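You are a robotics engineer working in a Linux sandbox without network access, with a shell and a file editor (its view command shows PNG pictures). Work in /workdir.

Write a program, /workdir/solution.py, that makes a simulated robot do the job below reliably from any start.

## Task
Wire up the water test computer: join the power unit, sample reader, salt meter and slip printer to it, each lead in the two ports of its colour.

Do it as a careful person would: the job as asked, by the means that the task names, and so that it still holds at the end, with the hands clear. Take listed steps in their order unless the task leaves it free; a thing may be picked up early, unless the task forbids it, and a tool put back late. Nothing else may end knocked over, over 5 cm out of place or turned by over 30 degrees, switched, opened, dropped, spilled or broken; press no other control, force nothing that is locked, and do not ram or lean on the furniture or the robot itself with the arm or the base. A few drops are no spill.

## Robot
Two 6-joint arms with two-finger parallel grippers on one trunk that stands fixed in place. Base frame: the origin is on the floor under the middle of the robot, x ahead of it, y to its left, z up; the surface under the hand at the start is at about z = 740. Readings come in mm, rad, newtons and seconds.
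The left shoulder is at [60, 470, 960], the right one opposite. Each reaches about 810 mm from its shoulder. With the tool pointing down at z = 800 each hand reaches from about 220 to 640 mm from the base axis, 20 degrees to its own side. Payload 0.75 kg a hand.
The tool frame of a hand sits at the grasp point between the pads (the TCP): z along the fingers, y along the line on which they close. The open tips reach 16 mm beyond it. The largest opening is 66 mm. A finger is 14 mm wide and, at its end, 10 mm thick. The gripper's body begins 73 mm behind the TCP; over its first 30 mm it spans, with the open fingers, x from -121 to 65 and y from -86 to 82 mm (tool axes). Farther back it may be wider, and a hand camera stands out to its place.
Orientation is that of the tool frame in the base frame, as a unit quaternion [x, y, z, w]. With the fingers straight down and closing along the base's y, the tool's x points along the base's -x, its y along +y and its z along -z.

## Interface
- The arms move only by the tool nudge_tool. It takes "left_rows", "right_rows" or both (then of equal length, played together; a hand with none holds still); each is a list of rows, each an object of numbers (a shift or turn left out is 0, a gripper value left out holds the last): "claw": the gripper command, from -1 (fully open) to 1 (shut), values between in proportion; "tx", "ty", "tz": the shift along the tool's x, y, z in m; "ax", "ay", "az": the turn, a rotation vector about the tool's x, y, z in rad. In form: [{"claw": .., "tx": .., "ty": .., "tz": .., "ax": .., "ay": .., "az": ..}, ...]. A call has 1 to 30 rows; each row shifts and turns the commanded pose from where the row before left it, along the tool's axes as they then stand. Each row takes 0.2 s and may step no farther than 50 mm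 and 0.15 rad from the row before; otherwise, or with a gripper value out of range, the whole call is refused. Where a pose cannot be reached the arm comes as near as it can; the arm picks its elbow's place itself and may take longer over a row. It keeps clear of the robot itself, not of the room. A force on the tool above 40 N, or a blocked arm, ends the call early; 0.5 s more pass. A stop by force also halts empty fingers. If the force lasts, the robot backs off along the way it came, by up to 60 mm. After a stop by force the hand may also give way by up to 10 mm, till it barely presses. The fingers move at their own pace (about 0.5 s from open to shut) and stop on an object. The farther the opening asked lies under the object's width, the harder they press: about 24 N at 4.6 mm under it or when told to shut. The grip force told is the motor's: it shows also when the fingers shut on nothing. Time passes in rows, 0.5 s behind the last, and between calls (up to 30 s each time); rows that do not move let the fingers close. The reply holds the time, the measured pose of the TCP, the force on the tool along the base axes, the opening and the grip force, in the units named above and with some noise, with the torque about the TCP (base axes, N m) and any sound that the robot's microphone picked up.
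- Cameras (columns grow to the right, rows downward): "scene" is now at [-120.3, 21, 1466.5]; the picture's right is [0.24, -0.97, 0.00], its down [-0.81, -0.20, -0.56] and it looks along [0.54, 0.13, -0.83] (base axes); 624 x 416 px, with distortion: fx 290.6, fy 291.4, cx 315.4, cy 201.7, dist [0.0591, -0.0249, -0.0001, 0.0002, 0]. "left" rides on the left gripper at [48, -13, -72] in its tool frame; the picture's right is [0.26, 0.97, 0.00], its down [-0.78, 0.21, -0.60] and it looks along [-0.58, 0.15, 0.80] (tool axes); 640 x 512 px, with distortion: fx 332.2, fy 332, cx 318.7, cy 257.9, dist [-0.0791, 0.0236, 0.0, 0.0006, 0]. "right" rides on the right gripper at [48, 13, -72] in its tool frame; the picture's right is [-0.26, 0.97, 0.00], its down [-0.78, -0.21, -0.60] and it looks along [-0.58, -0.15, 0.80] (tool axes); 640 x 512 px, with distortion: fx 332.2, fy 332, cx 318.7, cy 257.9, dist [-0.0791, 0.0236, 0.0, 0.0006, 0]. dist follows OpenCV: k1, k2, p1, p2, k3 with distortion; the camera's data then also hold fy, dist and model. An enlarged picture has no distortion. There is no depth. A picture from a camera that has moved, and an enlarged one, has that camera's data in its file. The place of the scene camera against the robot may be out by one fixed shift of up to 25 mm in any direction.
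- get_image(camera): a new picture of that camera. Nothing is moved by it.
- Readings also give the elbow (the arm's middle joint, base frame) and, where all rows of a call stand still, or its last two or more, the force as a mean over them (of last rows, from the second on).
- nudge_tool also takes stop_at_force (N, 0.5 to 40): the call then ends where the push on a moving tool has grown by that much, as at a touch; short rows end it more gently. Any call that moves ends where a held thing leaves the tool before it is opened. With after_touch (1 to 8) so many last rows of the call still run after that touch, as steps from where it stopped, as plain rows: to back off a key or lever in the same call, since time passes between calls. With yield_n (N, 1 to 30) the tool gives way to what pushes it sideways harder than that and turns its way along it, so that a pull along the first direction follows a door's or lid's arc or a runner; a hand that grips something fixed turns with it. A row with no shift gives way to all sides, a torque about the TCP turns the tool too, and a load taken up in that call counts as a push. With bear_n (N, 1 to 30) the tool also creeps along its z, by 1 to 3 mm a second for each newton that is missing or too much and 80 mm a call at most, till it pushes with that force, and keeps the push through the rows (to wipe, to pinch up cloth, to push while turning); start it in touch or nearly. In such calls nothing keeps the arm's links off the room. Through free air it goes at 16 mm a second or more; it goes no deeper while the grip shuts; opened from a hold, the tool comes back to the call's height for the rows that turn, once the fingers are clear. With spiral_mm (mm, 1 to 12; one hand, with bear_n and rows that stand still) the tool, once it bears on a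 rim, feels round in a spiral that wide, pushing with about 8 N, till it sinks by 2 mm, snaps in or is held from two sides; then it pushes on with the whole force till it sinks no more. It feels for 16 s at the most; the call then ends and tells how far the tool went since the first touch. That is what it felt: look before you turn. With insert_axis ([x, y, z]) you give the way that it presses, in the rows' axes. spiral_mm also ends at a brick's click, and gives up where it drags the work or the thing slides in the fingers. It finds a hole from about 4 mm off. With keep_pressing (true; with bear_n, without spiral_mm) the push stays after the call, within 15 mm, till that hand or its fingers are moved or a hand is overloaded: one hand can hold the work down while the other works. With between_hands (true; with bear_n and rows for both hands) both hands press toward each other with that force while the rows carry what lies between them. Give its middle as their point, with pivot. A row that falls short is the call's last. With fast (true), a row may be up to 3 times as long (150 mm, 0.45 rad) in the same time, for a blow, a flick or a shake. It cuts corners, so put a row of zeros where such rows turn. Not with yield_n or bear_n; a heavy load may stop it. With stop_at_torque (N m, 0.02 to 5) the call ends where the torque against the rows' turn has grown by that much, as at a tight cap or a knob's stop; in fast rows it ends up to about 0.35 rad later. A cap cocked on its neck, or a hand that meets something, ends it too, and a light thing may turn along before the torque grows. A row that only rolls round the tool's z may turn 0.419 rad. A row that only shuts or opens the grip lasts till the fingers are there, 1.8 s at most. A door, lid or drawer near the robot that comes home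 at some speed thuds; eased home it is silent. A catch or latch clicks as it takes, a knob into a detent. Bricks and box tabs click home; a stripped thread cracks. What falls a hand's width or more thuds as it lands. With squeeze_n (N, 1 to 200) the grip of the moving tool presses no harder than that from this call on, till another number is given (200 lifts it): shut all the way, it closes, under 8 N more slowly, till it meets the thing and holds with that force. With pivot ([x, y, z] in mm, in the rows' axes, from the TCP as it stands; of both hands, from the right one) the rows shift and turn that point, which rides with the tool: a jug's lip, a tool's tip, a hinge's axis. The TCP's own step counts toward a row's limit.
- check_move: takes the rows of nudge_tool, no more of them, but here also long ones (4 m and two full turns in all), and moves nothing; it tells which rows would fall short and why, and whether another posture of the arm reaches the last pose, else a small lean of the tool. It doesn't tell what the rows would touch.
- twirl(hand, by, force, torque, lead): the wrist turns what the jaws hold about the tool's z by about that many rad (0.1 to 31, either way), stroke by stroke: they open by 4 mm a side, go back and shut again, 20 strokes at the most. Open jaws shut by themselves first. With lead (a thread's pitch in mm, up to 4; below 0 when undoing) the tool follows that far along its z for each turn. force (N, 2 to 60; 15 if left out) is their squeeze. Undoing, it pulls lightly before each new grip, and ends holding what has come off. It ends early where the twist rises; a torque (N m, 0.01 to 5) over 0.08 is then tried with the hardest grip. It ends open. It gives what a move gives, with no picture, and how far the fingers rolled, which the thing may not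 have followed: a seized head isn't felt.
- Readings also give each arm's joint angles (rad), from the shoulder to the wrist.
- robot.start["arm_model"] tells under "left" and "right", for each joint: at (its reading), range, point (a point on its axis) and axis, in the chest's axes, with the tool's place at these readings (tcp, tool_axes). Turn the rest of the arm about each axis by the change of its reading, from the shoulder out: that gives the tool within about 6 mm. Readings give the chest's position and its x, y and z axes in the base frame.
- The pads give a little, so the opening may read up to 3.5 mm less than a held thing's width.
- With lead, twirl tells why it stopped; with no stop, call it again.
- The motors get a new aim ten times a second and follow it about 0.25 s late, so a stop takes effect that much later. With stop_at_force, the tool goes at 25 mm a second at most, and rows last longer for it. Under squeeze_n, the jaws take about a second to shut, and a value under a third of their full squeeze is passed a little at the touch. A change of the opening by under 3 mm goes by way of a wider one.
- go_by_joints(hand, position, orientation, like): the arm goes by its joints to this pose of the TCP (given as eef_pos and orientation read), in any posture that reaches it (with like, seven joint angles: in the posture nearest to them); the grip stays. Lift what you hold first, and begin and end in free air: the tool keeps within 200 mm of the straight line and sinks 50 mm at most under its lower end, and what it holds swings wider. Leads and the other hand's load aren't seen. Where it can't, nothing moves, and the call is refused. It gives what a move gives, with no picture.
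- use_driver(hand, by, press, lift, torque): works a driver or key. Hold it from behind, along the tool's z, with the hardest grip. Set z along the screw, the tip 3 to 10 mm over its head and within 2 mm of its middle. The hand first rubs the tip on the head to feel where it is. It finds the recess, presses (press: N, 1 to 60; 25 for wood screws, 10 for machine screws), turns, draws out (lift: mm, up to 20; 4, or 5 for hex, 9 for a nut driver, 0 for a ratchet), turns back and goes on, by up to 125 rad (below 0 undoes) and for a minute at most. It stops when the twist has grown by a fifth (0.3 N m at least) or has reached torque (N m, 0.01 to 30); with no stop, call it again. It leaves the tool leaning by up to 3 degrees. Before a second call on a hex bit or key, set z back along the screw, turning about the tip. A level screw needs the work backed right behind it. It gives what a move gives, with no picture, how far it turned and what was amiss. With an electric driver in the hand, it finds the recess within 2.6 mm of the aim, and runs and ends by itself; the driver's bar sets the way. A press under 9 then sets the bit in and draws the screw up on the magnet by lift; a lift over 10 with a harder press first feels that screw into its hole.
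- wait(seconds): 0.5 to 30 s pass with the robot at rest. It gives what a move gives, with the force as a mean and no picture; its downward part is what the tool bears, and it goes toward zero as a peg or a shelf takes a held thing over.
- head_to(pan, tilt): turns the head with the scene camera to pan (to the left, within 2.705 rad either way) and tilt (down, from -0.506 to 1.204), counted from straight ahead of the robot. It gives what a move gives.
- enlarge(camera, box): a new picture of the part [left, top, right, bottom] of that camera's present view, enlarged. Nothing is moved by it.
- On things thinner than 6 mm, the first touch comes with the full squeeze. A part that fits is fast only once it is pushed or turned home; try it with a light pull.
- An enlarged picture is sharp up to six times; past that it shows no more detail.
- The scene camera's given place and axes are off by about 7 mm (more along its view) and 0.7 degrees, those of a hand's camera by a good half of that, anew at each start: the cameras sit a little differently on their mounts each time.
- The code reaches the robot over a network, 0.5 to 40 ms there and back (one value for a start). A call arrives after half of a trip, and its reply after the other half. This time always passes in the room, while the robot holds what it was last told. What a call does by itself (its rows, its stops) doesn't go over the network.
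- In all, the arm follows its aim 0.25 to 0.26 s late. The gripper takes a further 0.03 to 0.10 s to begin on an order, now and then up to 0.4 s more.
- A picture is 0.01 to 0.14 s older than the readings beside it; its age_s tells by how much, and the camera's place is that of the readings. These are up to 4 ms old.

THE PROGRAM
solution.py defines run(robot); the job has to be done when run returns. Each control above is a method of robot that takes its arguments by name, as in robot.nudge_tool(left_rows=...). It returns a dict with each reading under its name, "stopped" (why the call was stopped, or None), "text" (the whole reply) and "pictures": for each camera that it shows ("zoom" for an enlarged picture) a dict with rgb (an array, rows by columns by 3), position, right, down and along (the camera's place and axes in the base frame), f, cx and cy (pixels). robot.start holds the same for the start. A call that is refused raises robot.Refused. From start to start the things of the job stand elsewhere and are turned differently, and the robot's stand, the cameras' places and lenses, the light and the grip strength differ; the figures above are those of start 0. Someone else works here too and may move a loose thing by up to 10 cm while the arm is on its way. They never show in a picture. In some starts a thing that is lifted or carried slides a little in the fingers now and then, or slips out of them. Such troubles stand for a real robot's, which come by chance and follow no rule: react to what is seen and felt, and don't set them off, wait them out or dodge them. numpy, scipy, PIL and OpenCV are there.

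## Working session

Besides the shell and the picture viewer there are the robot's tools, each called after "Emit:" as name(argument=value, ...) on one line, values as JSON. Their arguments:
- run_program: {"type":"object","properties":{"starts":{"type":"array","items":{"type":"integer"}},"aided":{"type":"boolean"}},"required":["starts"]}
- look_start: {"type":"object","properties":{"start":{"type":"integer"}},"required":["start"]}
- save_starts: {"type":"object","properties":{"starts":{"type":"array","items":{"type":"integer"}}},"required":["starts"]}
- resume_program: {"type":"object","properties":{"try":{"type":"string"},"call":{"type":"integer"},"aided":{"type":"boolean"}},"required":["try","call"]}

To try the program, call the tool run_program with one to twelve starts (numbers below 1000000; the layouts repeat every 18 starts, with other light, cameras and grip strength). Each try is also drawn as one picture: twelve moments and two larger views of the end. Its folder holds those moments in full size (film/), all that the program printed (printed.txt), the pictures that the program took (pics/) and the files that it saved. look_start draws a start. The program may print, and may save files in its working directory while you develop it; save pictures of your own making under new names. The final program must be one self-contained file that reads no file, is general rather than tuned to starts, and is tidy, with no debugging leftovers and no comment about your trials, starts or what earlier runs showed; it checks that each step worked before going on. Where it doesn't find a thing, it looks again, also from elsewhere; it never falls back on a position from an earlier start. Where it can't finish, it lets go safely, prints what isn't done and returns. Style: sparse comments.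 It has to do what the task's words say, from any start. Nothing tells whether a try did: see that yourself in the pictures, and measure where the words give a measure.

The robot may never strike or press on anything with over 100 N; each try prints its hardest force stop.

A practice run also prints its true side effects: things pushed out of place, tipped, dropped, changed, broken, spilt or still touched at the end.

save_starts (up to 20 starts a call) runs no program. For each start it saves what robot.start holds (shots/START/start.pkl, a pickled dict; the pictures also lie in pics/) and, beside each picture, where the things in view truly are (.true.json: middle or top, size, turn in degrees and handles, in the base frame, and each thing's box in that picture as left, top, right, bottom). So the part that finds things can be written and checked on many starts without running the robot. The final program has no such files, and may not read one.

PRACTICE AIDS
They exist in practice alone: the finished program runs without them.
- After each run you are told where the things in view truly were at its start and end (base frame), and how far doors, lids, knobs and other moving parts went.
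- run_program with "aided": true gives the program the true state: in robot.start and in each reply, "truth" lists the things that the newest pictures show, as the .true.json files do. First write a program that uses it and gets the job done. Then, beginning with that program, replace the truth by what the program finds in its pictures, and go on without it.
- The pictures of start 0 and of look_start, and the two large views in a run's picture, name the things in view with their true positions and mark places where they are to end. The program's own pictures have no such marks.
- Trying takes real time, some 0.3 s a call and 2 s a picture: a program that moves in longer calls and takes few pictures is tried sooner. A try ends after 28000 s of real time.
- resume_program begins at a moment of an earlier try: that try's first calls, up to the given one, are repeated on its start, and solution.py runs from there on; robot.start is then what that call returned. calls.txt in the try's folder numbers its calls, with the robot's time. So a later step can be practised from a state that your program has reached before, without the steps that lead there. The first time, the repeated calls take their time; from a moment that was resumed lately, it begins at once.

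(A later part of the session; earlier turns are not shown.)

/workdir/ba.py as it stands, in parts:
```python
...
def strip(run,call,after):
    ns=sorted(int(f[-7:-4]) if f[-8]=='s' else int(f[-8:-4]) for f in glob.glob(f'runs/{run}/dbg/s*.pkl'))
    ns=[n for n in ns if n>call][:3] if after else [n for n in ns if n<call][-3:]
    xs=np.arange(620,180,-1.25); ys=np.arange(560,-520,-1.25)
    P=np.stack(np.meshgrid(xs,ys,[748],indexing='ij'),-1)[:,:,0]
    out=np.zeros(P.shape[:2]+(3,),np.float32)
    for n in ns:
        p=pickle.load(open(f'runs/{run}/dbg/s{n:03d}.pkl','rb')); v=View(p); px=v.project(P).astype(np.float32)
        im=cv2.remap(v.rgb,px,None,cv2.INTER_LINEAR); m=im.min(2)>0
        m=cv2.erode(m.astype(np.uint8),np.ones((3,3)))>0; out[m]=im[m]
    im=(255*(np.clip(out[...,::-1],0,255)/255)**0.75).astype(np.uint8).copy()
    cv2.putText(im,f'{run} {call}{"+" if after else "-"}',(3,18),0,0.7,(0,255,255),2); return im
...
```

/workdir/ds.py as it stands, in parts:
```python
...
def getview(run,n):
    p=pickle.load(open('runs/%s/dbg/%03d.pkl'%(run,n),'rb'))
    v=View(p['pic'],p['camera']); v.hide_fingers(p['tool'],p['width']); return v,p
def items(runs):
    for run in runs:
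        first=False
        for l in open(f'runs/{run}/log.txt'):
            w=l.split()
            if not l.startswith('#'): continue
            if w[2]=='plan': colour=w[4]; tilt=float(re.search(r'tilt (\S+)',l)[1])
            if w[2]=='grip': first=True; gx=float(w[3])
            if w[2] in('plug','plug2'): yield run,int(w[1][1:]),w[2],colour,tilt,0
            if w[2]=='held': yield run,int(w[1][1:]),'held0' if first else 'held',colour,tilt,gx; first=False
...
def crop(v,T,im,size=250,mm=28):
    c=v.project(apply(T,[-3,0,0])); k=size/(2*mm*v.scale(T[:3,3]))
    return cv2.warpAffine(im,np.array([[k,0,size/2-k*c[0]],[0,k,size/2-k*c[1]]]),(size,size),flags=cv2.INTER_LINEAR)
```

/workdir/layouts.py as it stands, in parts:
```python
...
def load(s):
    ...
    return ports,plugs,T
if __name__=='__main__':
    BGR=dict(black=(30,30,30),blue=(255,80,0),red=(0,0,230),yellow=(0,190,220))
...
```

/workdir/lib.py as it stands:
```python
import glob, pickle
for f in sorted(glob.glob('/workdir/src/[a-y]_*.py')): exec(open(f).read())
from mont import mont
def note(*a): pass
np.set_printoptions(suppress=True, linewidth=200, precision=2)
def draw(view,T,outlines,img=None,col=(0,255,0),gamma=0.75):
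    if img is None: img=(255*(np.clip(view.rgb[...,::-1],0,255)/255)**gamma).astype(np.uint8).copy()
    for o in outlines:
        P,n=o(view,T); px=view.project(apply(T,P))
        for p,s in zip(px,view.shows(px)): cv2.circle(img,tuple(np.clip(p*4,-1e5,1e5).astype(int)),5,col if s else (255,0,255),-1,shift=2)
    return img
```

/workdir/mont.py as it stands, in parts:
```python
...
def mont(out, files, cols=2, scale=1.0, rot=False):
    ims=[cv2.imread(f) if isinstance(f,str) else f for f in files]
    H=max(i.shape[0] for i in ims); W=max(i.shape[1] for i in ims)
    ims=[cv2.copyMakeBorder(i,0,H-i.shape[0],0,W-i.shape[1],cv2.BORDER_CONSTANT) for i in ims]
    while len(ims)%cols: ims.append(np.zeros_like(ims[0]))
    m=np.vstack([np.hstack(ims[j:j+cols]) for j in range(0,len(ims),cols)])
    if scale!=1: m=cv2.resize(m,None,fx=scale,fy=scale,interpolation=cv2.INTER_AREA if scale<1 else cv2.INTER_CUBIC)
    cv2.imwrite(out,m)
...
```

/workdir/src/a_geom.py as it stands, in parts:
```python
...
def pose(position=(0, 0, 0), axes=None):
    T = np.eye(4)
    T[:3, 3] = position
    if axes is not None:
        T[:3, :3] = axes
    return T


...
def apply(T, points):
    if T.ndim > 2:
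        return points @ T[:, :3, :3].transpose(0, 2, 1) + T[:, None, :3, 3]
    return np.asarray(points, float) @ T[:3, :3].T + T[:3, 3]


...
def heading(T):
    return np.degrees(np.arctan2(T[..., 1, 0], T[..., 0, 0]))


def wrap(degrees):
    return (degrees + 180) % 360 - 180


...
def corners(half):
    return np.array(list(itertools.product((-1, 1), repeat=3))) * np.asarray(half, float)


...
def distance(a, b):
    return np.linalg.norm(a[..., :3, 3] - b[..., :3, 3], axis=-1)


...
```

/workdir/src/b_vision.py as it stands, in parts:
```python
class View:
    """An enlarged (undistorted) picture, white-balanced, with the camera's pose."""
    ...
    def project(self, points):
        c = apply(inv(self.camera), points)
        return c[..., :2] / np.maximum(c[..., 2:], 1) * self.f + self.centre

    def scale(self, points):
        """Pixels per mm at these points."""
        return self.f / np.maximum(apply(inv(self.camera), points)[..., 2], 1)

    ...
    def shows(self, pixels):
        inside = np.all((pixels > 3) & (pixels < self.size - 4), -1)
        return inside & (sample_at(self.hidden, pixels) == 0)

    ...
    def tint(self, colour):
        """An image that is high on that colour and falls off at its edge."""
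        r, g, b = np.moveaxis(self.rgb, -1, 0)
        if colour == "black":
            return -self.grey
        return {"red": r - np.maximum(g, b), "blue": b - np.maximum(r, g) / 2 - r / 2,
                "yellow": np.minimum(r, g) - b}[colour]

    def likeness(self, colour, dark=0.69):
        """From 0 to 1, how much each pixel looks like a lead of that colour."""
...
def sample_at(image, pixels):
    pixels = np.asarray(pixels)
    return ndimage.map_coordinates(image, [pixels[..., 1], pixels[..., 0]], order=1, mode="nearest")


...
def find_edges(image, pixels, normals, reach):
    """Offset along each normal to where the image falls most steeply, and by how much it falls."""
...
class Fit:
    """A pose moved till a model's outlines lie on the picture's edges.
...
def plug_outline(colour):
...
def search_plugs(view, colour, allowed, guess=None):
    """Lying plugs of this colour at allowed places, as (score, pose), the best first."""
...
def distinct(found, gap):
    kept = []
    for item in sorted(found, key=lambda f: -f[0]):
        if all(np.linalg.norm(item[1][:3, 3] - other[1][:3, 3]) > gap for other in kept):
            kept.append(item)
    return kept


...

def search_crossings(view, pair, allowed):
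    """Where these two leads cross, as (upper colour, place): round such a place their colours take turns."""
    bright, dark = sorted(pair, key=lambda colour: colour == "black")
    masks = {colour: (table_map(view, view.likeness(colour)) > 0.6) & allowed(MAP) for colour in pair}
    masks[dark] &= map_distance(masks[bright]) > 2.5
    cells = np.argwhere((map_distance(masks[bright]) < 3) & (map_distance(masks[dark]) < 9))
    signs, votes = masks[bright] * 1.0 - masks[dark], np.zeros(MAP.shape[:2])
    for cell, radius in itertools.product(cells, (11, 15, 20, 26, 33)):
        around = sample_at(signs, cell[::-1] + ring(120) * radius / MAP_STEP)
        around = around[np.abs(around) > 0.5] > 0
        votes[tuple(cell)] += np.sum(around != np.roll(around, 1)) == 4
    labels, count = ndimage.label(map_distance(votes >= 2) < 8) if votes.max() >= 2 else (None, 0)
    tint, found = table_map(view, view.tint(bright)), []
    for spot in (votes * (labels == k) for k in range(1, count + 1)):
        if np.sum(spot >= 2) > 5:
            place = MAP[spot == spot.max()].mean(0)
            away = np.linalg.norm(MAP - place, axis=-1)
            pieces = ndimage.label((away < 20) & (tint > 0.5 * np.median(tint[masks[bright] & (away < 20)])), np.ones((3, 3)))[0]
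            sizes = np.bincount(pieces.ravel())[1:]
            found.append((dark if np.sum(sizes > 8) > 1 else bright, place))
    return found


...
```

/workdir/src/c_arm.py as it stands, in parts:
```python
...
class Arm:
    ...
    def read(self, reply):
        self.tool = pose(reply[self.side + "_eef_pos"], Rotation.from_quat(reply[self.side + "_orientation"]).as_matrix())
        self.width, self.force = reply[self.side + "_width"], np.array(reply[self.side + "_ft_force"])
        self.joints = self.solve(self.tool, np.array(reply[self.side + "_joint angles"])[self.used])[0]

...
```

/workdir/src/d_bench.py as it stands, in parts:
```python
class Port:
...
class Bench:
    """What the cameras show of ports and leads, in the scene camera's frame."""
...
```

Emit:
run_program(starts=[36,55,56,57,61,49,50,51,45])

```text
start 36: the program ran to its end; ended at 80 s after 48 calls; force stops 0; side effects: none; picture: runs/020_start36/film.png
truly, at the start (base frame, mm): blue lead middle [258.0, 400.0, 743.0]; blue plug middle [399.0, 420.0, 747.0], turned -115.0 degrees; blue plug middle [335.0, 280.0, 747.0], turned -115.0 degrees; black lead middle [325.0, 88.0, 743.0]; black plug middle [395.0, 212.0, 747.0], turned -60.0 degrees; black plug middle [469.0, 77.0, 747.0], turned -66.0 degrees; yellow lead middle [286.0, 43.0, 744.0]; yellow plug middle [386.0, 149.0, 747.0], turned -75.0 degrees; yellow plug middle [424.0, -1.0, 747.0], turned -76.0 degrees; red lead middle [306.0, -227.0, 743.0]; red plug middle [431.0, -154.0, 747.0], turned -92.0 degrees; red plug middle [426.0, -308.0, 747.0], turned -92.0 degrees; sample reader middle [578.0, 295.0, 791.0], turned -90.0 degrees
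truly, at the end (base frame, mm): blue lead middle [258.0, 400.0, 743.0]; blue plug middle [399.0, 420.0, 747.0], turned -115.0 degrees; blue plug middle [335.0, 280.0, 747.0], turned -115.0 degrees; black lead middle [325.0, 88.0, 743.0]; black plug middle [395.0, 212.0, 747.0], turned -60.0 degrees; black plug middle [469.0, 77.0, 747.0], turned -66.0 degrees; yellow lead middle [286.0, 43.0, 744.0]; yellow plug middle [386.0, 149.0, 747.0], turned -75.0 degrees; yellow plug middle [424.0, -1.0, 747.0], turned -76.0 degrees; red lead middle [306.0, -227.0, 743.0]; red plug middle [431.0, -154.0, 747.0], turned -92.0 degrees; red plug middle [426.0, -308.0, 747.0], turned -92.0 degrees; power unit middle [575.0, 454.0, 783.0], turned -83.0 degrees; reagent tablet box middle [350.0, 740.0, 748.0], turned 7.0 degrees; sample reader middle [578.0, 295.0, 791.0], turned -90.0 degrees; slip printer middle [601.0, -316.0, 805.0], turned -87.0 degrees
['yellow']
Not done: no plug is surely home in the black port of the power unit, the black port of the computer, the blue port of the sample reader, the blue port of the computer, the red port of the computer, the red port of the salt meter, the yellow port of the slip printer, the yellow port of the computer.

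start 55: the program ran to its end; ended at 77 s after 48 calls; force stops 0; side effects: none; picture: runs/020_start55/film.png
truly, at the start (base frame, mm): blue lead middle [264.0, 435.0, 743.0]; blue plug middle [396.0, 491.0, 747.0], turned -100.0 degrees; blue plug middle [370.0, 339.0, 747.0], turned -100.0 degrees; black lead middle [285.0, 62.0, 744.0]; black plug middle [391.0, 155.0, 747.0], turned -82.0 degrees; black plug middle [418.0, 4.0, 747.0], turned -82.0 degrees; yellow lead middle [256.0, 14.0, 743.0]; yellow plug middle [397.0, 51.0, 747.0], turned -107.0 degrees; yellow plug middle [349.0, -96.0, 747.0], turned -108.0 degrees; red lead middle [287.0, -207.0, 743.0]; red plug middle [415.0, -139.0, 747.0], turned -94.0 degrees; red plug middle [403.0, -293.0, 747.0], turned -94.0 degrees; test computer middle [546.0, 98.0, 877.0], turned -92.0 degrees; salt meter middle [550.0, -128.0, 780.0], turned -94.0 degrees; slip printer middle [533.0, -280.0, 805.0], turned -96.0 degrees
truly, at the end (base frame, mm): blue lead middle [264.0, 435.0, 743.0]; blue plug middle [396.0, 491.0, 747.0], turned -100.0 degrees; blue plug middle [370.0, 339.0, 747.0], turned -100.0 degrees; black lead middle [285.0, 62.0, 744.0]; black plug middle [391.0, 155.0, 747.0], turned -82.0 degrees; black plug middle [418.0, 4.0, 747.0], turned -82.0 degrees; yellow lead middle [256.0, 14.0, 743.0]; yellow plug middle [397.0, 51.0, 747.0], turned -107.0 degrees; yellow plug middle [349.0, -96.0, 747.0], turned -108.0 degrees; red lead middle [287.0, -207.0, 743.0]; red plug middle [415.0, -139.0, 747.0], turned -94.0 degrees; red plug middle [403.0, -293.0, 747.0], turned -94.0 degrees; power unit middle [536.0, 469.0, 783.0], turned -93.0 degrees; sample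 reader middle [549.0, 330.0, 791.0], turned -91.0 degrees; slip printer middle [533.0, -280.0, 805.0], turned -96.0 degrees; reagent tablet box middle [300.0, 790.0, 748.0], turned 7.0 degrees
['black']
Not done: no plug is surely home in the black port of the power unit, the black port of the computer, the blue port of the sample reader, the blue port of the computer, the red port of the computer, the red port of the salt meter, the yellow port of the slip printer, the yellow port of the computer.

start 56: the program ran to its end; ended at 76 s after 48 calls; force stops 0; side effects: none; picture: runs/020_start56/film.png
truly, at the start (base frame, mm): blue lead middle [210.0, 312.0, 743.0]; blue plug middle [324.0, 399.0, 747.0], turned -85.0 degrees; blue plug middle [336.0, 246.0, 747.0], turned -85.0 degrees; black lead middle [239.0, 22.0, 744.0]; black plug middle [367.0, 87.0, 747.0], turned -96.0 degrees; black plug middle [351.0, -66.0, 747.0], turned -95.0 degrees; yellow lead middle [255.0, -72.0, 743.0]; yellow plug middle [388.0, -16.0, 747.0], turned -99.0 degrees; yellow plug middle [363.0, -168.0, 747.0], turned -99.0 degrees; red lead middle [249.0, -307.0, 743.0]; red plug middle [370.0, -227.0, 747.0], turned -89.0 degrees; red plug middle [373.0, -381.0, 747.0], turned -89.0 degrees; sample reader middle [543.0, 245.0, 791.0], turned -87.0 degrees; salt meter middle [528.0, -221.0, 780.0], turned -93.0 degrees; test computer middle [552.0, 9.0, 877.0], turned -90.0 degrees; power unit middle [534.0, 417.0, 783.0], turned -81.0 degrees
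truly, at the end (base frame, mm): blue lead middle [210.0, 312.0, 743.0]; blue plug middle [324.0, 399.0, 747.0], turned -85.0 degrees; blue plug middle [336.0, 246.0, 747.0], turned -85.0 degrees; black lead middle [239.0, 22.0, 744.0]; black plug middle [367.0, 87.0, 747.0], turned -96.0 degrees; black plug middle [351.0, -66.0, 747.0], turned -95.0 degrees; yellow lead middle [255.0, -72.0, 743.0]; yellow plug middle [388.0, -16.0, 747.0], turned -99.0 degrees; yellow plug middle [363.0, -168.0, 747.0], turned -99.0 degrees; red lead middle [249.0, -307.0, 743.0]; red plug middle [370.0, -227.0, 747.0], turned -89.0 degrees; red plug middle [373.0, -381.0, 747.0], turned -89.0 degrees; reagent tablet box middle [300.0, 690.0, 748.0], turned 7.0 degrees; power unit middle [534.0, 417.0, 783.0], turned -81.0 degrees; slip printer middle [536.0, -376.0, 805.0], turned -95.0 degrees; sample reader middle [543.0, 245.0, 791.0], turned -87.0 degrees
[]
Not done: no plug is surely home in the black port of the power unit, the black port of the computer, the blue port of the sample reader, the blue port of the computer, the red port of the salt meter, the red port of the computer, the yellow port of the slip printer, the yellow port of the computer.

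start 57: the program ran to its end; ended at 79 s after 48 calls; force stops 0; side effects: none; picture: runs/020_start57/film.png
truly, at the start (base frame, mm): blue lead middle [266.0, 227.0, 743.0]; blue plug middle [380.0, 331.0, 747.0], turned -68.0 degrees; blue plug middle [385.0, 180.0, 747.0], turned -74.0 degrees; black lead middle [346.0, 78.0, 743.0]; black plug middle [473.0, 142.0, 747.0], turned -95.0 degrees; black plug middle [457.0, -11.0, 747.0], turned -96.0 degrees; yellow lead middle [287.0, -94.0, 743.0]; yellow plug middle [378.0, 18.0, 748.0], turned -71.0 degrees; yellow plug middle [427.0, -128.0, 747.0], turned -71.0 degrees; red lead middle [316.0, -420.0, 743.0]; red plug middle [398.0, -300.0, 747.0], turned -67.0 degrees; red plug middle [459.0, -442.0, 747.0], turned -67.0 degrees; test computer middle [581.0, -49.0, 877.0], turned -92.0 degrees; salt meter middle [605.0, -272.0, 780.0], turned -90.0 degrees; sample reader middle [592.0, 192.0, 791.0], turned -90.0 degrees; slip printer middle [599.0, -425.0, 805.0], turned -92.0 degrees
truly, at the end (base frame, mm): blue lead middle [266.0, 227.0, 743.0]; blue plug middle [380.0, 331.0, 747.0], turned -68.0 degrees; blue plug middle [385.0, 180.0, 747.0], turned -74.0 degrees; black lead middle [346.0, 78.0, 743.0]; black plug middle [473.0, 142.0, 747.0], turned -95.0 degrees; black plug middle [457.0, -11.0, 747.0], turned -96.0 degrees; yellow lead middle [287.0, -94.0, 743.0]; yellow plug middle [378.0, 18.0, 748.0], turned -71.0 degrees; yellow plug middle [427.0, -128.0, 747.0], turned -71.0 degrees; red lead middle [316.0, -420.0, 743.0]; red plug middle [398.0, -300.0, 747.0], turned -67.0 degrees; red plug middle [459.0, -442.0, 747.0], turned -67.0 degrees;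 reagent tablet box middle [350.0, 640.0, 748.0], turned 7.0 degrees; slip printer middle [599.0, -425.0, 805.0], turned -92.0 degrees; white mailer right inner wall middle [369.0, 758.0, 741.0], turned to 0.0 degrees (shut 90.0, open 0.0); white mailer right wall top middle [369.0, 789.0, 741.0], turned to 0.0 degrees (shut 90.0, open 0.0)
truly, parts that move: white mailer right inner wall turns from 90 (shut) to 0 (open) degrees: 0 at the start, 0 to 0 on the way, 0 at the end; white mailer right wall top turns from 90 (shut) to 0 (open) degrees: 0 at the start, 0 to 0 on the way, 0 at the end
['yellow']
Not done: no plug is surely home in the black port of the power unit, the black port of the computer, the blue port of the sample reader, the blue port of the computer, the red port of the salt meter, the red port of the computer, the yellow port of the computer, the yellow port of the slip printer.

start 61: the program ran to its end; ended at 101 s after 68 calls; force stops 0; side effects: none; picture: runs/020_start61/film.png
truly, at the start (base frame, mm): blue lead middle [254.0, 195.0, 743.0]; blue plug middle [367.0, 282.0, 747.0], turned -85.0 degrees; blue plug middle [380.0, 129.0, 747.0], turned -85.0 degrees; black lead middle [173.0, 86.0, 744.0]; black plug middle [294.0, 154.0, 748.0], turned -96.0 degrees; black plug middle [291.0, -2.0, 747.0], turned -97.0 degrees; yellow lead middle [220.0, 39.0, 743.0]; yellow plug middle [364.0, 28.0, 747.0], turned -126.0 degrees; yellow plug middle [272.0, -95.0, 747.0], turned -127.0 degrees; red lead middle [118.0, -272.0, 739.0]; red plug middle [249.0, -212.0, 747.0], turned -97.0 degrees; red plug middle [230.0, -364.0, 747.0], turned -97.0 degrees; salt meter middle [490.0, -231.0, 780.0],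 turned -95.0 degrees; test computer middle [505.0, 0.0, 877.0], turned -90.0 degrees; sample reader middle [492.0, 248.0, 791.0], turned -87.0 degrees; slip printer middle [496.0, -382.0, 805.0], turned -93.0 degrees
truly, at the end (base frame, mm): blue lead middle [254.0, 195.0, 743.0]; blue plug middle [367.0, 282.0, 747.0], turned -85.0 degrees; blue plug middle [380.0, 129.0, 747.0], turned -85.0 degrees; black lead middle [173.0, 86.0, 744.0]; black plug middle [294.0, 154.0, 748.0], turned -96.0 degrees; black plug middle [291.0, -2.0, 747.0], turned -97.0 degrees; yellow lead middle [220.0, 39.0, 743.0]; yellow plug middle [364.0, 28.0, 747.0], turned -126.0 degrees; yellow plug middle [272.0, -95.0, 747.0], turned -127.0 degrees; red lead middle [118.0, -272.0, 739.0]; red plug middle [249.0, -212.0, 747.0], turned -97.0 degrees; red plug middle [230.0, -364.0, 747.0], turned -97.0 degrees; power unit middle [493.0, 399.0, 783.0], turned -91.0 degrees; slip printer middle [496.0, -382.0, 805.0], turned -93.0 degrees; reagent tablet box middle [250.0, 690.0, 748.0], turned 7.0 degrees; sample reader middle [492.0, 248.0, 791.0], turned -87.0 degrees
[]
Not done: no plug is surely home in the black port of the power unit, the black port of the computer, the blue port of the sample reader, the blue port of the computer, the red port of the computer, the red port of the salt meter, the yellow port of the slip printer, the yellow port of the computer.

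start 49: the program ran to its end; ended at 64 s after 38 calls; force stops 0; side effects: none; picture: runs/020_start49/film.png
truly, at the start (base frame, mm): blue lead middle [249.0, 338.0, 743.0]; blue plug middle [368.0, 417.0, 747.0], turned -89.0 degrees; blue plug middle [370.0, 263.0, 747.0], turned -89.0 degrees; black lead middle [253.0, 119.0, 744.0]; black plug middle [402.0, 142.0, 747.0], turned -113.0 degrees; black plug middle [326.0, 7.0, 747.0], turned -112.0 degrees; yellow lead middle [237.0, 53.0, 743.0]; yellow plug middle [379.0, 81.0, 747.0], turned -110.0 degrees; yellow plug middle [324.0, -63.0, 747.0], turned -111.0 degrees; red lead middle [280.0, -157.0, 743.0]; red plug middle [420.0, -119.0, 747.0], turned -107.0 degrees; red plug middle [375.0, -266.0, 747.0], turned -107.0 degrees; salt meter middle [547.0, -206.0, 780.0], turned -90.0 degrees; test computer middle [551.0, 6.0, 877.0], turned -89.0 degrees; sample reader middle [541.0, 236.0, 791.0], turned -91.0 degrees; slip printer middle [555.0, -376.0, 805.0], turned -90.0 degrees
truly, at the end (base frame, mm): blue lead middle [249.0, 338.0, 743.0]; blue plug middle [368.0, 417.0, 747.0], turned -89.0 degrees; blue plug middle [370.0, 263.0, 747.0], turned -89.0 degrees; black lead middle [253.0, 119.0, 744.0]; black plug middle [402.0, 142.0, 747.0], turned -113.0 degrees; black plug middle [326.0, 7.0, 747.0], turned -112.0 degrees; yellow lead middle [237.0, 53.0, 743.0]; yellow plug middle [379.0, 81.0, 747.0], turned -110.0 degrees; yellow plug middle [324.0, -63.0, 747.0], turned -111.0 degrees; red lead middle [280.0, -157.0, 743.0]; red plug middle [420.0, -119.0, 747.0], turned -107.0 degrees; red plug middle [375.0, -266.0, 747.0], turned -107.0 degrees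; reagent tablet box middle [300.0, 690.0, 748.0], turned 7.0 degrees; power unit middle [551.0, 399.0, 783.0], turned -93.0 degrees; slip printer middle [555.0, -376.0, 805.0], turned -90.0 degrees; sample reader middle [541.0, 236.0, 791.0], turned -91.0 degrees
[]
Not done: no plug is surely home in the black port of the power unit, the black port of the computer, the blue port of the sample reader, the blue port of the computer, the red port of the salt meter, the red port of the computer, the yellow port of the slip printer, the yellow port of the computer.

start 50: the program ran to its end; ended at 68 s after 43 calls; force stops 0; side effects: none; picture: runs/020_start50/film.png
truly, at the start (base frame, mm): blue lead middle [302.0, 380.0, 743.0]; blue plug middle [406.0, 479.0, 747.0], turned -79.0 degrees; blue plug middle [435.0, 327.0, 747.0], turned -79.0 degrees; black lead middle [268.0, 113.0, 744.0]; black plug middle [391.0, 185.0, 747.0], turned -91.0 degrees; black plug middle [386.0, 31.0, 747.0], turned -95.0 degrees; yellow lead middle [323.0, 18.0, 743.0]; yellow plug middle [442.0, 100.0, 747.0], turned -88.0 degrees; yellow plug middle [449.0, -54.0, 747.0], turned -87.0 degrees; red lead middle [308.0, -292.0, 743.0]; red plug middle [378.0, -165.0, 747.0], turned -61.0 degrees; red plug middle [453.0, -300.0, 747.0], turned -61.0 degrees; salt meter middle [590.0, -124.0, 780.0], turned -89.0 degrees; test computer middle [597.0, 102.0, 877.0], turned -93.0 degrees; slip printer middle [605.0, -276.0, 805.0], turned -90.0 degrees; sample reader middle [600.0, 347.0, 791.0], turned -86.0 degrees
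truly, at the end (base frame, mm): blue lead middle [302.0, 380.0, 743.0]; blue plug middle [406.0, 479.0, 747.0], turned -79.0 degrees; blue plug middle [435.0, 327.0, 747.0], turned -79.0 degrees; black lead middle [268.0, 113.0, 744.0]; black plug middle [391.0, 185.0, 747.0], turned -91.0 degrees; black plug middle [386.0, 31.0, 747.0], turned -95.0 degrees; yellow lead middle [323.0, 18.0, 743.0]; yellow plug middle [442.0, 100.0, 747.0], turned -88.0 degrees; yellow plug middle [449.0, -54.0, 747.0], turned -87.0 degrees; red lead middle [308.0, -292.0, 743.0]; red plug middle [378.0, -165.0, 747.0], turned -61.0 degrees; red plug middle [453.0, -300.0, 747.0], turned -61.0 degrees; power unit middle [597.0, 512.0, 783.0], turned -81.0 degrees; sample reader middle [600.0, 347.0, 791.0], turned -86.0 degrees; reagent tablet box middle [350.0, 790.0, 748.0], turned 7.0 degrees; slip printer middle [605.0, -276.0, 805.0], turned -90.0 degrees
['black']
Not done: no plug is surely home in the black port of the power unit, the black port of the computer, the blue port of the sample reader, the blue port of the computer, the red port of the salt meter, the red port of the computer, the yellow port of the slip printer, the yellow port of the computer.

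start 51: the program ran to its end; ended at 81 s after 48 calls; force stops 0; side effects: none; picture: runs/020_start51/film.png
truly, at the start (base frame, mm): blue lead middle [248.0, 426.0, 742.0]; blue plug middle [376.0, 490.0, 747.0], turned -96.0 degrees; blue plug middle [359.0, 337.0, 747.0], turned -96.0 degrees; black lead middle [336.0, 28.0, 743.0]; black plug middle [414.0, 151.0, 747.0], turned -66.0 degrees; black plug middle [475.0, 10.0, 747.0], turned -67.0 degrees; yellow lead middle [285.0, 17.0, 744.0]; yellow plug middle [422.0, 68.0, 747.0], turned -100.0 degrees; yellow plug middle [390.0, -77.0, 747.0], turned -99.0 degrees; red lead middle [332.0, -165.0, 743.0]; red plug middle [468.0, -116.0, 747.0], turned -102.0 degrees; red plug middle [436.0, -266.0, 747.0], turned -102.0 degrees; sample reader middle [600.0, 328.0, 791.0], turned -93.0 degrees; test computer middle [597.0, 96.0, 877.0], turned -90.0 degrees; salt meter middle [605.0, -122.0, 780.0], turned -90.0 degrees
truly, at the end (base frame, mm): blue lead middle [248.0, 426.0, 742.0]; blue plug middle [376.0, 490.0, 747.0], turned -96.0 degrees; blue plug middle [359.0, 337.0, 747.0], turned -96.0 degrees; black lead middle [336.0, 28.0, 743.0]; black plug middle [414.0, 151.0, 747.0], turned -66.0 degrees; black plug middle [475.0, 10.0, 747.0], turned -67.0 degrees; yellow lead middle [285.0, 17.0, 744.0]; yellow plug middle [422.0, 68.0, 747.0], turned -100.0 degrees; yellow plug middle [390.0, -77.0, 747.0], turned -99.0 degrees; red lead middle [332.0, -165.0, 743.0]; red plug middle [468.0, -116.0, 747.0], turned -102.0 degrees; red plug middle [436.0, -266.0, 747.0], turned -102.0 degrees; power unit middle [588.0, 478.0, 783.0], turned -87.0 degrees; reagent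 tablet box middle [350.0, 790.0, 748.0], turned 7.0 degrees; sample reader middle [600.0, 328.0, 791.0], turned -93.0 degrees; slip printer middle [598.0, -277.0, 805.0], turned -96.0 degrees
['yellow', 'yellow']
Not done: no plug is surely home in the black port of the power unit, the black port of the computer, the blue port of the sample reader, the blue port of the computer, the red port of the computer, the red port of the salt meter, the yellow port of the slip printer, the yellow port of the computer.

start 45: the program ran to its end; ended at 78 s after 48 calls; force stops 0; side effects: none; picture: runs/020_start45/film.png
truly, at the start (base frame, mm): blue lead middle [328.0, 405.0, 743.0]; blue plug middle [430.0, 505.0, 747.0], turned -78.0 degrees; blue plug middle [461.0, 354.0, 747.0], turned -78.0 degrees; black lead middle [356.0, 121.0, 744.0]; black plug middle [422.0, 249.0, 747.0], turned -60.0 degrees; black plug middle [498.0, 116.0, 747.0], turned -61.0 degrees; yellow lead middle [373.0, 4.0, 744.0]; yellow plug middle [502.0, 67.0, 748.0], turned -97.0 degrees; yellow plug middle [486.0, -86.0, 747.0], turned -96.0 degrees; red lead middle [334.0, -246.0, 743.0]; red plug middle [444.0, -152.0, 747.0], turned -82.0 degrees; red plug middle [466.0, -305.0, 747.0], turned -82.0 degrees; sample reader middle [635.0, 341.0, 791.0], turned -87.0 degrees; test computer middle [637.0, 102.0, 877.0], turned -84.0 degrees
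truly, at the end (base frame, mm): blue lead middle [328.0, 405.0, 743.0]; blue plug middle [430.0, 505.0, 747.0], turned -78.0 degrees; blue plug middle [461.0, 354.0, 747.0], turned -78.0 degrees; black lead middle [356.0, 121.0, 744.0]; black plug middle [422.0, 249.0, 747.0], turned -60.0 degrees; black plug middle [498.0, 116.0, 747.0], turned -61.0 degrees; yellow lead middle [373.0, 4.0, 744.0]; yellow plug middle [502.0, 67.0, 748.0], turned -97.0 degrees; yellow plug middle [486.0, -86.0, 747.0], turned -96.0 degrees; red lead middle [334.0, -246.0, 743.0]; red plug middle [444.0, -152.0, 747.0], turned -82.0 degrees; red plug middle [466.0, -305.0, 747.0], turned -82.0 degrees; reagent tablet box middle [400.0, 790.0, 748.0], turned 7.0 degrees; power unit middle [656.0, 491.0, 783.0], turned -90.0 degrees; sample reader middle [635.0, 341.0, 791.0], turned -87.0 degrees; slip printer middle [634.0, -275.0, 805.0], turned -88.0 degrees
['yellow', 'black']
Not done: no plug is surely home in the black port of the power unit, the black port of the computer, the blue port of the sample reader, the blue port of the computer, the red port of the salt meter, the red port of the computer, the yellow port of the slip printer, the yellow port of the computer.
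```

```bash
cd /workdir && cat > t15.py <<'E'
from ds import *
import sys
ims=[]; which=int(sys.argv[1])
for s in (36,55,56,57,61,49,50,51,45):
    run=f'020_start{s}'
    L=[l for l in open(f'runs/{run}/log.txt') if 'crossings' in l or 'stand' in l or 'Trouble' in l]
    if which==0: print(s,' | '.join(l.strip().split(' ',2)[-1] for l in L))
    L=[l for l in L if 'crossings' in l]
    if len(L)<=which: continue
    n=int(L[which].split()[1][1:])
    v,p=getview(run,n); im=(255*(np.clip(v.rgb[...,::-1],0,255)/255)**0.75).astype(np.uint8); im[v.hidden>0]//=2; im=im[::-1,::-1][130:].copy(); cv2.putText(im,str(s),(5,25),0,.9,(0,255,255),2); ims.append(im)
mont('v/m.png',ims,3,0.75)
E
python3 t15.py 0
```

```text
36 stand [250.4 69.7 747.5] 0.00 left <305 56 965 y180> 15.00 | crossings ((yellow, [232.8 128.2 743.0])) | stand [325.0 98.4 747.5] 0.33 left <380 97 965 y-160> 15.00 | crossings ((yellow, [234.4 127.3 743.0]))
55 stand [253.5 47.5 747.5] 0.00 left <272 31 972 y180> 15.00 | crossings ((black, [239.4 97.3 743.0])) | stand [331.0 41.4 747.5] 0.67 left <376 69 963 y-140> 25.00 | crossings ((black, [234.1 98.2 743.0]))
56 stand [417.2 202.1 747.5] 0.00 left <431 229 958 y180> 15.00 | crossings () | stand [424.3 172.3 747.5] 1.00 left <425 170 958 y120> 15.00 | crossings ()
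57 stand [247.5 -22.2 747.5] 0.33 right <283 -11 964 y160> 15.00 | crossings ((yellow, [331.8 -15.0 743.0])) | stand [325.3 -14.0 747.5] 1.00 left <403 109 917 y-120> 45.00 | crossings ((yellow, [331.0 -4.2 743.0]))
61 stand [187.4 75.8 747.5] 1.96 right <301 -9 891 y140> 55.00 | crossings () | stand [259.3 46.0 747.5] 0.00 left <283 30 968 y180> 15.00 | crossings ()
49 stand [191.9 93.1 747.5] 1.21 right <334 0 888 y140> 55.00 | crossings ((black, [164.6 67.0 743.0])) | stand [265.8 62.5 747.5] 0.00 left <298 74 966 y180> 15.00 | crossings ()
50 stand [241.4 64.4 747.5] 0.00 left <279 56 961 y180> 15.00 | crossings ((black, [261.8 39.9 743.0])) | stand [321.2 62.4 747.5] 0.33 left <359 67 961 y-160> 15.00 | crossings ((black, [262.0 49.3 743.0]))
51 stand [284.6 5.7 747.5] 0.67 left <414 112 895 y-140> 55.00 | crossings ((yellow, [298.3 85.0 743.0]), (yellow, [381.1 -63.8 743.0])) | stand [360.6 15.7 747.5] 1.00 left <435 137 921 y-120> 45.00 | crossings ((yellow, [297.1 83.7 743.0]), (yellow, [381.1 -66.7 743.0]))
45 stand [357.3 50.4 747.5] 0.67 left <429 114 939 y-140> 35.00 | crossings ((black, [344.9 66.8 743.0]), (yellow, [446.5 81.0 743.0])) | stand [431.5 64.2 747.5] 1.00 left <493 180 918 y-120> 45.00 | crossings ((black, [344.9 74.0 743.0]), (yellow, [441.9 87.3 743.0]))
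```

View /workdir/v/m.png

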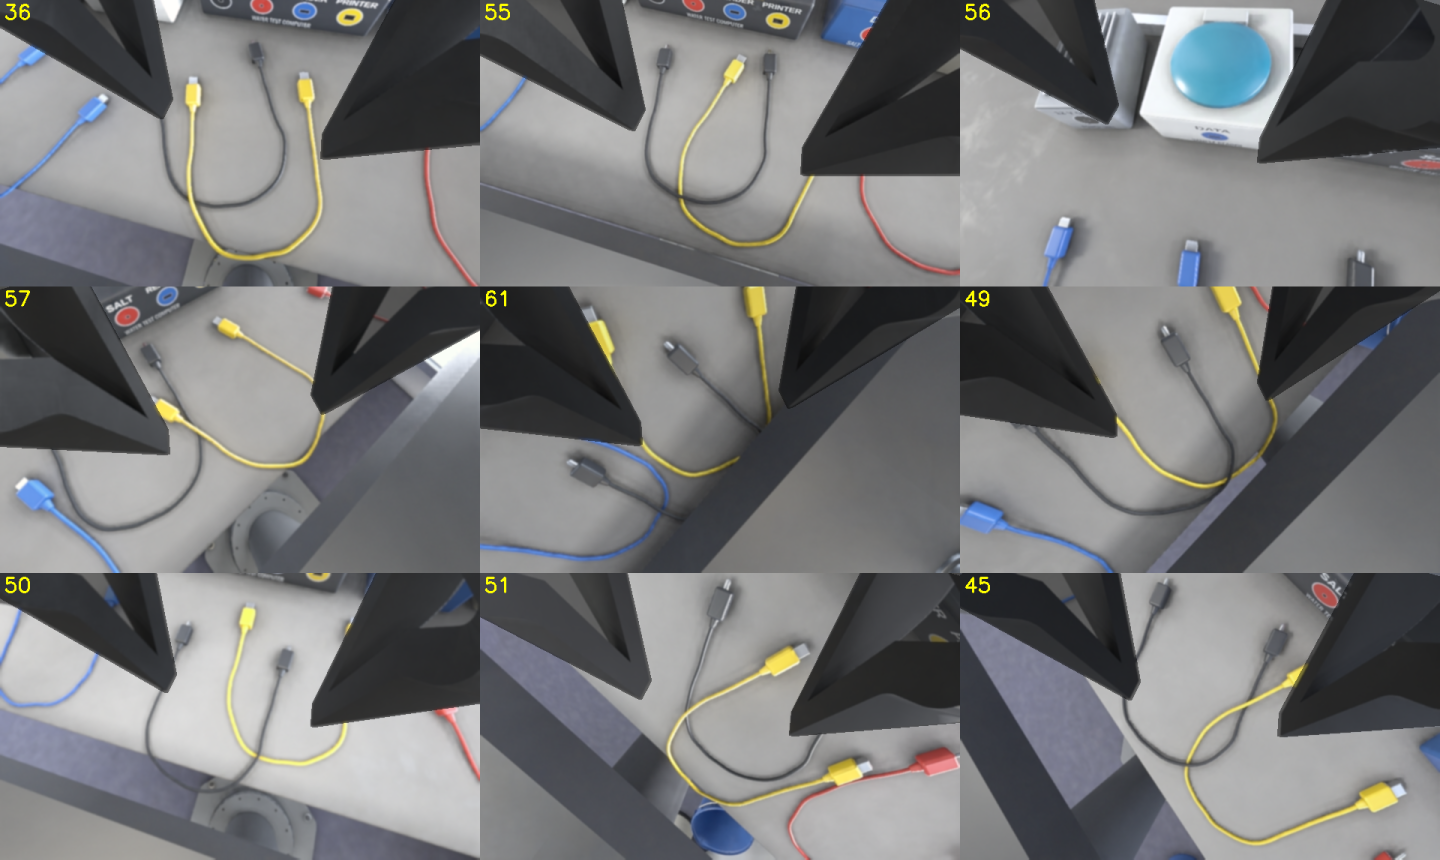

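```bash
cd /workdir && grep -E "loose|ports|register" runs/020_start56/log.txt | cut -c1-200; cat > t16.py <<'E'
from ds import *
run='020_start45'; n=int([l for l in open(f'runs/{run}/log.txt') if 'crossings' in l][0].split()[1][1:])
v,p=getview(run,n); im=(255*(np.clip(v.rgb[...,::-1],0,255)/255)**0.75).astype(np.uint8)[::-1,::-1][130:]
a=cv2.resize(im[110:300,270:460],None,fx=2.2,fy=2.2,interpolation=cv2.INTER_CUBIC)
fs=sorted(glob.glob('runs/020_start56/dbg/s*.pkl')); print(fs)
v=View(pickle.load(open(fs[-3],'rb'))); b=(255*(np.clip(v.rgb[...,::-1],0,255)/255)**0.75).astype(np.uint8)
mont('v/m.png',[a,b],2,1)
E
python3 t16.py
```

```text
#19 p0 ports (<474 395 779 y0>, <491 89 780 y0>, <482 230 780 y0>, <492 -35 780 y0>, <467 -232 780 y0>, <491 26 780 y0>, <476 -385 780 y0>, <492 -98 780 y0>)
#21 p1 register left [-16.8 23.7 -5.5] 0.93
#24 p2 register right [-18.0 20.9 1.0] 0.94
#38 p6 loose black ((0.72, <464 306 747 y-144>), (0.63, <143 576 747 y-75>), (0.61, <362 -81 747 y-9>))
#38 p6 loose blue ((0.97, <348 233 747 y3>), (0.96, <335 387 747 y3>))
#38 p6 loose red ((0.95, <385 -396 747 y3>), (0.95, <381 -242 747 y0>))
#38 p6 loose yellow ((0.94, <374 -182 747 y-9>), (0.93, <400 -29 747 y-9>))
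['runs/020_start56/dbg/s017.pkl', 'runs/020_start56/dbg/s018.pkl', 'runs/020_start56/dbg/s019.pkl', 'runs/020_start56/dbg/s026.pkl', 'runs/020_start56/dbg/s027.pkl', 'runs/020_start56/dbg/s028.pkl']
```

View /workdir/v/m.png

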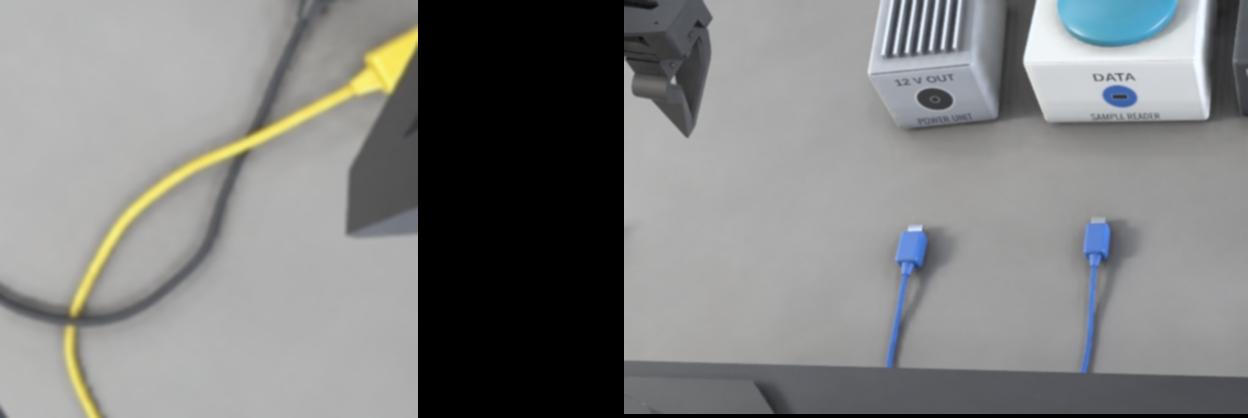

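```bash
cd /workdir && cat > t16.py <<'E'
from ds import *
fs=sorted(glob.glob('runs/020_start56/dbg/s*.pkl'))
v=View(pickle.load(open(fs[-2],'rb'))); b=(255*(np.clip(v.rgb[...,::-1],0,255)/255)**0.75).astype(np.uint8)
l=cv2.cvtColor((255*v.likeness('black')).astype(np.uint8),cv2.COLOR_GRAY2BGR)
print([(round(s,2),T[:3,3].round()) for s,T in search_plugs(v,'black',lambda p:p[0]<470)])
mont('v/m.png',[b,l],2,1)
E
python3 t16.py
```

```text
[(0.61, array([362., -82., 748.])), (0.56, array([285., -73., 748.])), (0.56, array([300.,  82., 748.])), (0.56, array([259.,  83., 748.])), (0.56, array([260., -70., 748.])), (0.52, array([376.,  67., 748.])), (0.5, array([331., 217., 748.]))]
```

View /workdir/v/m.png

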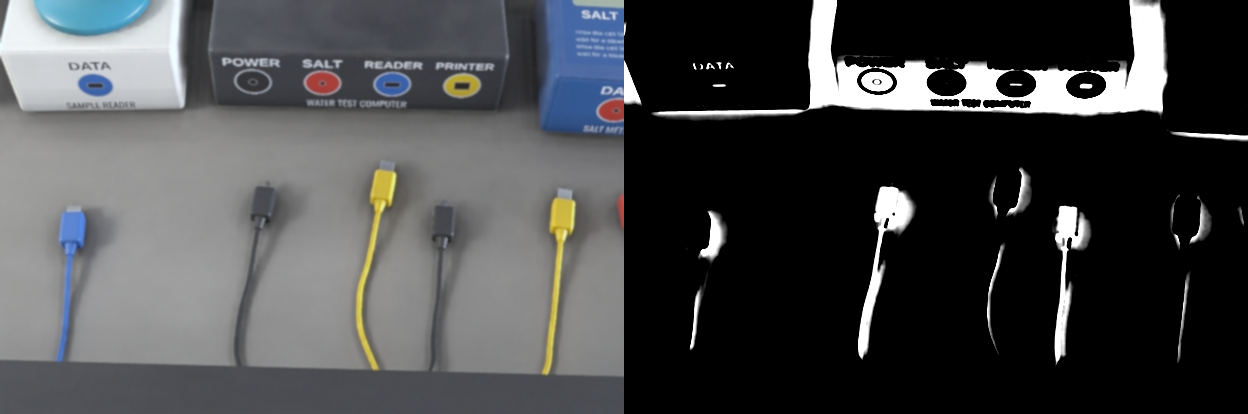

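```bash
cd /workdir && cat > bs.py <<'E'
# benchmark of the scene plug search on first surveys
from ds import *
from layouts import load
import os
def surveys():
    out=[]
    for run in sorted(os.listdir('runs')):
        if run<'011' or run.startswith('019') or not os.path.exists(f'runs/{run}/log.txt'): continue
        L=open(f'runs/{run}/log.txt').read().split('\n')
        pl=[l for l in L if ' ports (' in l]; lo=[l for l in L if ' loose ' in l]
        if not pl or not lo: continue
        ports=np.array([list(map(float,m)) for m in re.findall(r'<(\S+) (\S+) (\S+) y',pl[0])])
        n=int(lo[0].split()[0][1:]); fs=[f for f in sorted(glob.glob(f'runs/{run}/dbg/s*.pkl'),key=lambda f:int(f.split('/s')[-1][:-4])) if int(f.split('/s')[-1][:-4])<=n][-3:]
        if len(fs)<3: continue
        s=int(run.split('start')[1]); P,plugs,_=load(s%18)
        b=Bench(None,[]); b.ports=[Port('x',pose(p)) for p in ports]
        true=np.array([T[:3,3] for T in P['black']+P['red']+P['blue']+P['yellow']])
        C=P['red'][1][:3,3]; off=ports[np.argmin(np.linalg.norm(ports-C,axis=1))]-C
        out.append((run,b,[View(pickle.load(open(f,'rb'))) for f in fs],{c:[pose(off*[1,1,0])@T for T in v] for c,v in plugs.items()}))
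    return out
def report(S,search,colour='black'):
    lo=[];hi=[]
    for run,b,views,plugs in S:
        found=distinct([f for v in views for f in search(v,colour,b.on_table)],28)
        t=[max([s for s,T in found if distance(T,P)<25 and abs(wrap(heading(T)-heading(P)))<25],default=0) for P in plugs[colour]]
        f=max([(s,T) for s,T in found if all(distance(T,P)>25 for P in plugs[colour])],key=lambda f:f[0],default=(0,np.eye(4)))
        lo.append(min(t)); hi.append(f[0])
        print(run[-5:],'%.2f %.2f | %.2f'%(*t,f[0]),f[1][:2,3].round() if f[0]>0.6 else '',end='   ')
    print('\n',np.sort(lo)[:6],np.sort(hi)[-6:])
if __name__=='__main__':
    S=surveys(); report(S,search_plugs)
E
time python3 bs.py
```

```text
tart0 0.92 0.90 | 0.61 [494. 627.]   tart7 0.90 0.92 | 0.00    tart9 0.93 0.90 | 0.69 [ 441. -454.]   tart9 0.92 0.91 | 0.69 [ 439. -453.]   tart9 0.92 0.91 | 0.69 [ 441. -453.]   tart2 0.86 0.91 | 0.00    art33 0.89 0.90 | 0.67 [ 406. -423.]   art37 0.82 0.92 | 0.66 [ 365. -406.]   art39 0.68 0.68 | 0.47    art43 0.83 0.88 | 0.00    art48 0.81 0.86 | 0.00    art36 0.78 0.83 | 0.00    art45 0.94 0.87 | 0.63 [ 443. -457.]   art49 0.72 0.77 | 0.00    art50 0.86 0.91 | 0.67 [ 239. -456.]   art51 0.78 0.76 | 0.67 [ 414. -453.]   art55 0.81 0.87 | 0.68 [ 395. -438.]   art56 0.61 0.00 | 0.56    art57 0.74 0.81 | 0.47    art61 0.73 0.78 | 0.00    
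 [0.   0.68 0.72 0.73 0.74 0.76] [0.67 0.67 0.68 0.69 0.69 0.69]
real	0m19.422s
user	0m19.187s
sys	0m0.316s
```

```bash
cd /workdir && cat > t17.py <<'E'
from bs import *
S=surveys()
orig=View.likeness
def multi(darks,w=0.0):
    def search(v,colour,allowed):
        out=[]
        for d in darks:
            View.likeness=lambda self,c,dark=0.69,d=d: orig(self,c,d)
            out+=search_plugs(v,colour,allowed)
        View.likeness=orig
        out=distinct(out,17)
        if w:
            res=[]
            for s,T in out:
                f=Fit(T,[(v,v.tint(colour),plug_outline(colour))],(4,4,0.5,1,1,8),(3,2,1.5,1.2))
                res.append(((1-w)*s+w*edge(v,f.pose,colour),T))
            out=res
        return out
    return search
def edge(v,T,colour):
    P,n=plug_outline(colour)(v,T); px=v.project(apply(T,P)); sc=v.scale(T[:3,3])
    off,st=find_edges(v.tint(colour),px,n,max(1.2*sc,1.5))
    g=np.median(sample_at(v.grey,v.project(apply(T,corners((8,4,0))+[0,0,7]))))
    return np.mean(np.clip(st/(0.15*g+3),0,1)*np.exp(-0.5*(off/sc/0.9)**2)*v.shows(px))
for darks,w in (((0.58,),0),((0.69,0.58,0.48),0),((0.69,0.58,0.48),1)):
    print(darks,w); report(S,multi(darks,w))
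E
time python3 t17.py
```

```text
(0.58,) 0
tart0 0.71 0.85 | 0.60 [495. 627.]   tart7 0.79 0.80 | 0.00    tart9 0.77 0.72 | 0.63 [ 417. -454.]   tart9 0.75 0.72 | 0.63 [ 336. -454.]   tart9 0.74 0.72 | 0.63 [ 416. -453.]   tart2 0.72 0.71 | 0.00    art33 0.57 0.78 | 0.62 [ 362. -425.]   art37 0.60 0.74 | 0.62 [ 345. -410.]   art39 0.47 0.53 | 0.00    art43 0.67 0.53 | 0.00    art48 0.58 0.61 | 0.00    art36 0.45 0.54 | 0.00    art45 0.78 0.87 | 0.62 [495. 646.]   art49 0.59 0.59 | 0.00    art50 0.74 0.76 | 0.62 [ 337. -458.]   art51 0.52 0.61 | 0.68 [ 409. -453.]   art55 0.57 0.68 | 0.68 [ 388. -440.]   art56 0.49 0.60 | 0.00    art57 0.42 0.52 | 0.00    art61 0.57 0.00 | 0.00    
 [0.   0.42 0.45 0.47 0.49 0.52] [0.62 0.63 0.63 0.63 0.68 0.68]
(0.69, 0.58, 0.48) 0
tart0 0.92 0.90 | 0.61 [494. 627.]   tart7 0.90 0.92 | 0.00    tart9 0.93 0.90 | 0.69 [ 441. -454.]   tart9 0.92 0.91 | 0.69 [ 439. -453.]   tart9 0.92 0.91 | 0.69 [ 441. -453.]   tart2 0.86 0.91 | 0.00    art33 0.89 0.90 | 0.67 [ 406. -423.]   art37 0.82 0.92 | 0.66 [ 365. -406.]   art39 0.68 0.68 | 0.47    art43 0.83 0.88 | 0.00    art48 0.81 0.86 | 0.00    art36 0.78 0.83 | 0.00    art45 0.94 0.87 | 0.63 [ 443. -457.]   art49 0.72 0.77 | 0.00    art50 0.86 0.91 | 0.67 [ 239. -456.]   art51 0.78 0.76 | 0.68 [ 409. -453.]   art55 0.81 0.87 | 0.68 [ 395. -438.]   art56 0.61 0.60 | 0.56    art57 0.74 0.81 | 0.47    art61 0.73 0.78 | 0.00    
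 [0.6  0.68 0.72 0.73 0.74 0.76] [0.67 0.68 0.68 0.69 0.69 0.69]
(0.69, 0.58, 0.48) 1
tart0 0.77 0.76 | 0.45    tart7 0.76 0.81 | 0.00    tart9 0.90 0.93 | 0.30    tart9 0.90 0.93 | 0.32    tart9 0.91 0.92 | 0.36    tart2 0.74 0.89 | 0.00    art33 0.94 0.91 | 0.55    art37 0.60 0.63 | 0.39    art39 0.61 0.60 | 0.25    art43 0.51 0.79 | 0.00    art48 0.83 0.85 | 0.00    art36 0.63 0.63 | 0.00    art45 0.90 0.82 | 0.44    art49 0.61 0.76 | 0.00    art50 0.72 0.85 | 0.43    art51 0.70 0.61 | 0.39    art55 0.64 0.65 | 0.33    art56 0.53 0.58 | 0.51    art57 0.60 0.58 | 0.45    art61 0.60 0.65 | 0.00    
 [0.51 0.53 0.58 0.6  0.6  0.6 ] [0.43 0.44 0.45 0.45 0.51 0.55]
real	1m56.470s
user	1m55.963s
sys	0m0.658s
```

```bash
cd /workdir && cat > t18.py <<'E'
from bs import *
S=surveys(); ims=[]
for run,b,views,plugs in S:
    if run[-2:] not in ('56','39','49','61','57','33','36','43'): continue
    v=views[1]; T=plugs['black'][0]
    f=max([f for f in search_plugs(v,'black',b.on_table) if distance(f[1],T)<30],key=lambda f:f[0],default=(0,T))[1]
    c=crop(v,f,v.rgb,170,40); g=np.median(c.reshape(-1,3),0)
    ims.append(np.clip(c/g*150,0,255)[...,::-1].astype(np.uint8))
    ch=np.log((c[...,2]+2)/(c[...,0]+2)); ch-=np.median(ch)
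    ims.append(cv2.cvtColor(np.clip(100+ch*700,0,255).astype(np.uint8),cv2.COLOR_GRAY2BGR))
    print(run,g.round(),(c[75:85,80:90].mean((0,1))/g).round(2))
mont('v/m.png',ims,8,1)
E
python3 t18.py
```

```text
017_start33 [126. 127. 127.] [0.47 0.49 0.54]
018_start39 [99. 99. 98.] [0.45 0.46 0.51]
018_start43 [145. 145. 145.] [0.42 0.44 0.49]
020_start36 [117. 117. 117.] [0.44 0.46 0.51]
020_start49 [129. 129. 129.] [0.41 0.43 0.47]
020_start56 [94. 93. 92.] [0.48 0.5  0.56]
020_start57 [118. 118. 118.] [0.46 0.48 0.53]
020_start61 [152. 151. 150.] [0.42 0.44 0.48]
```

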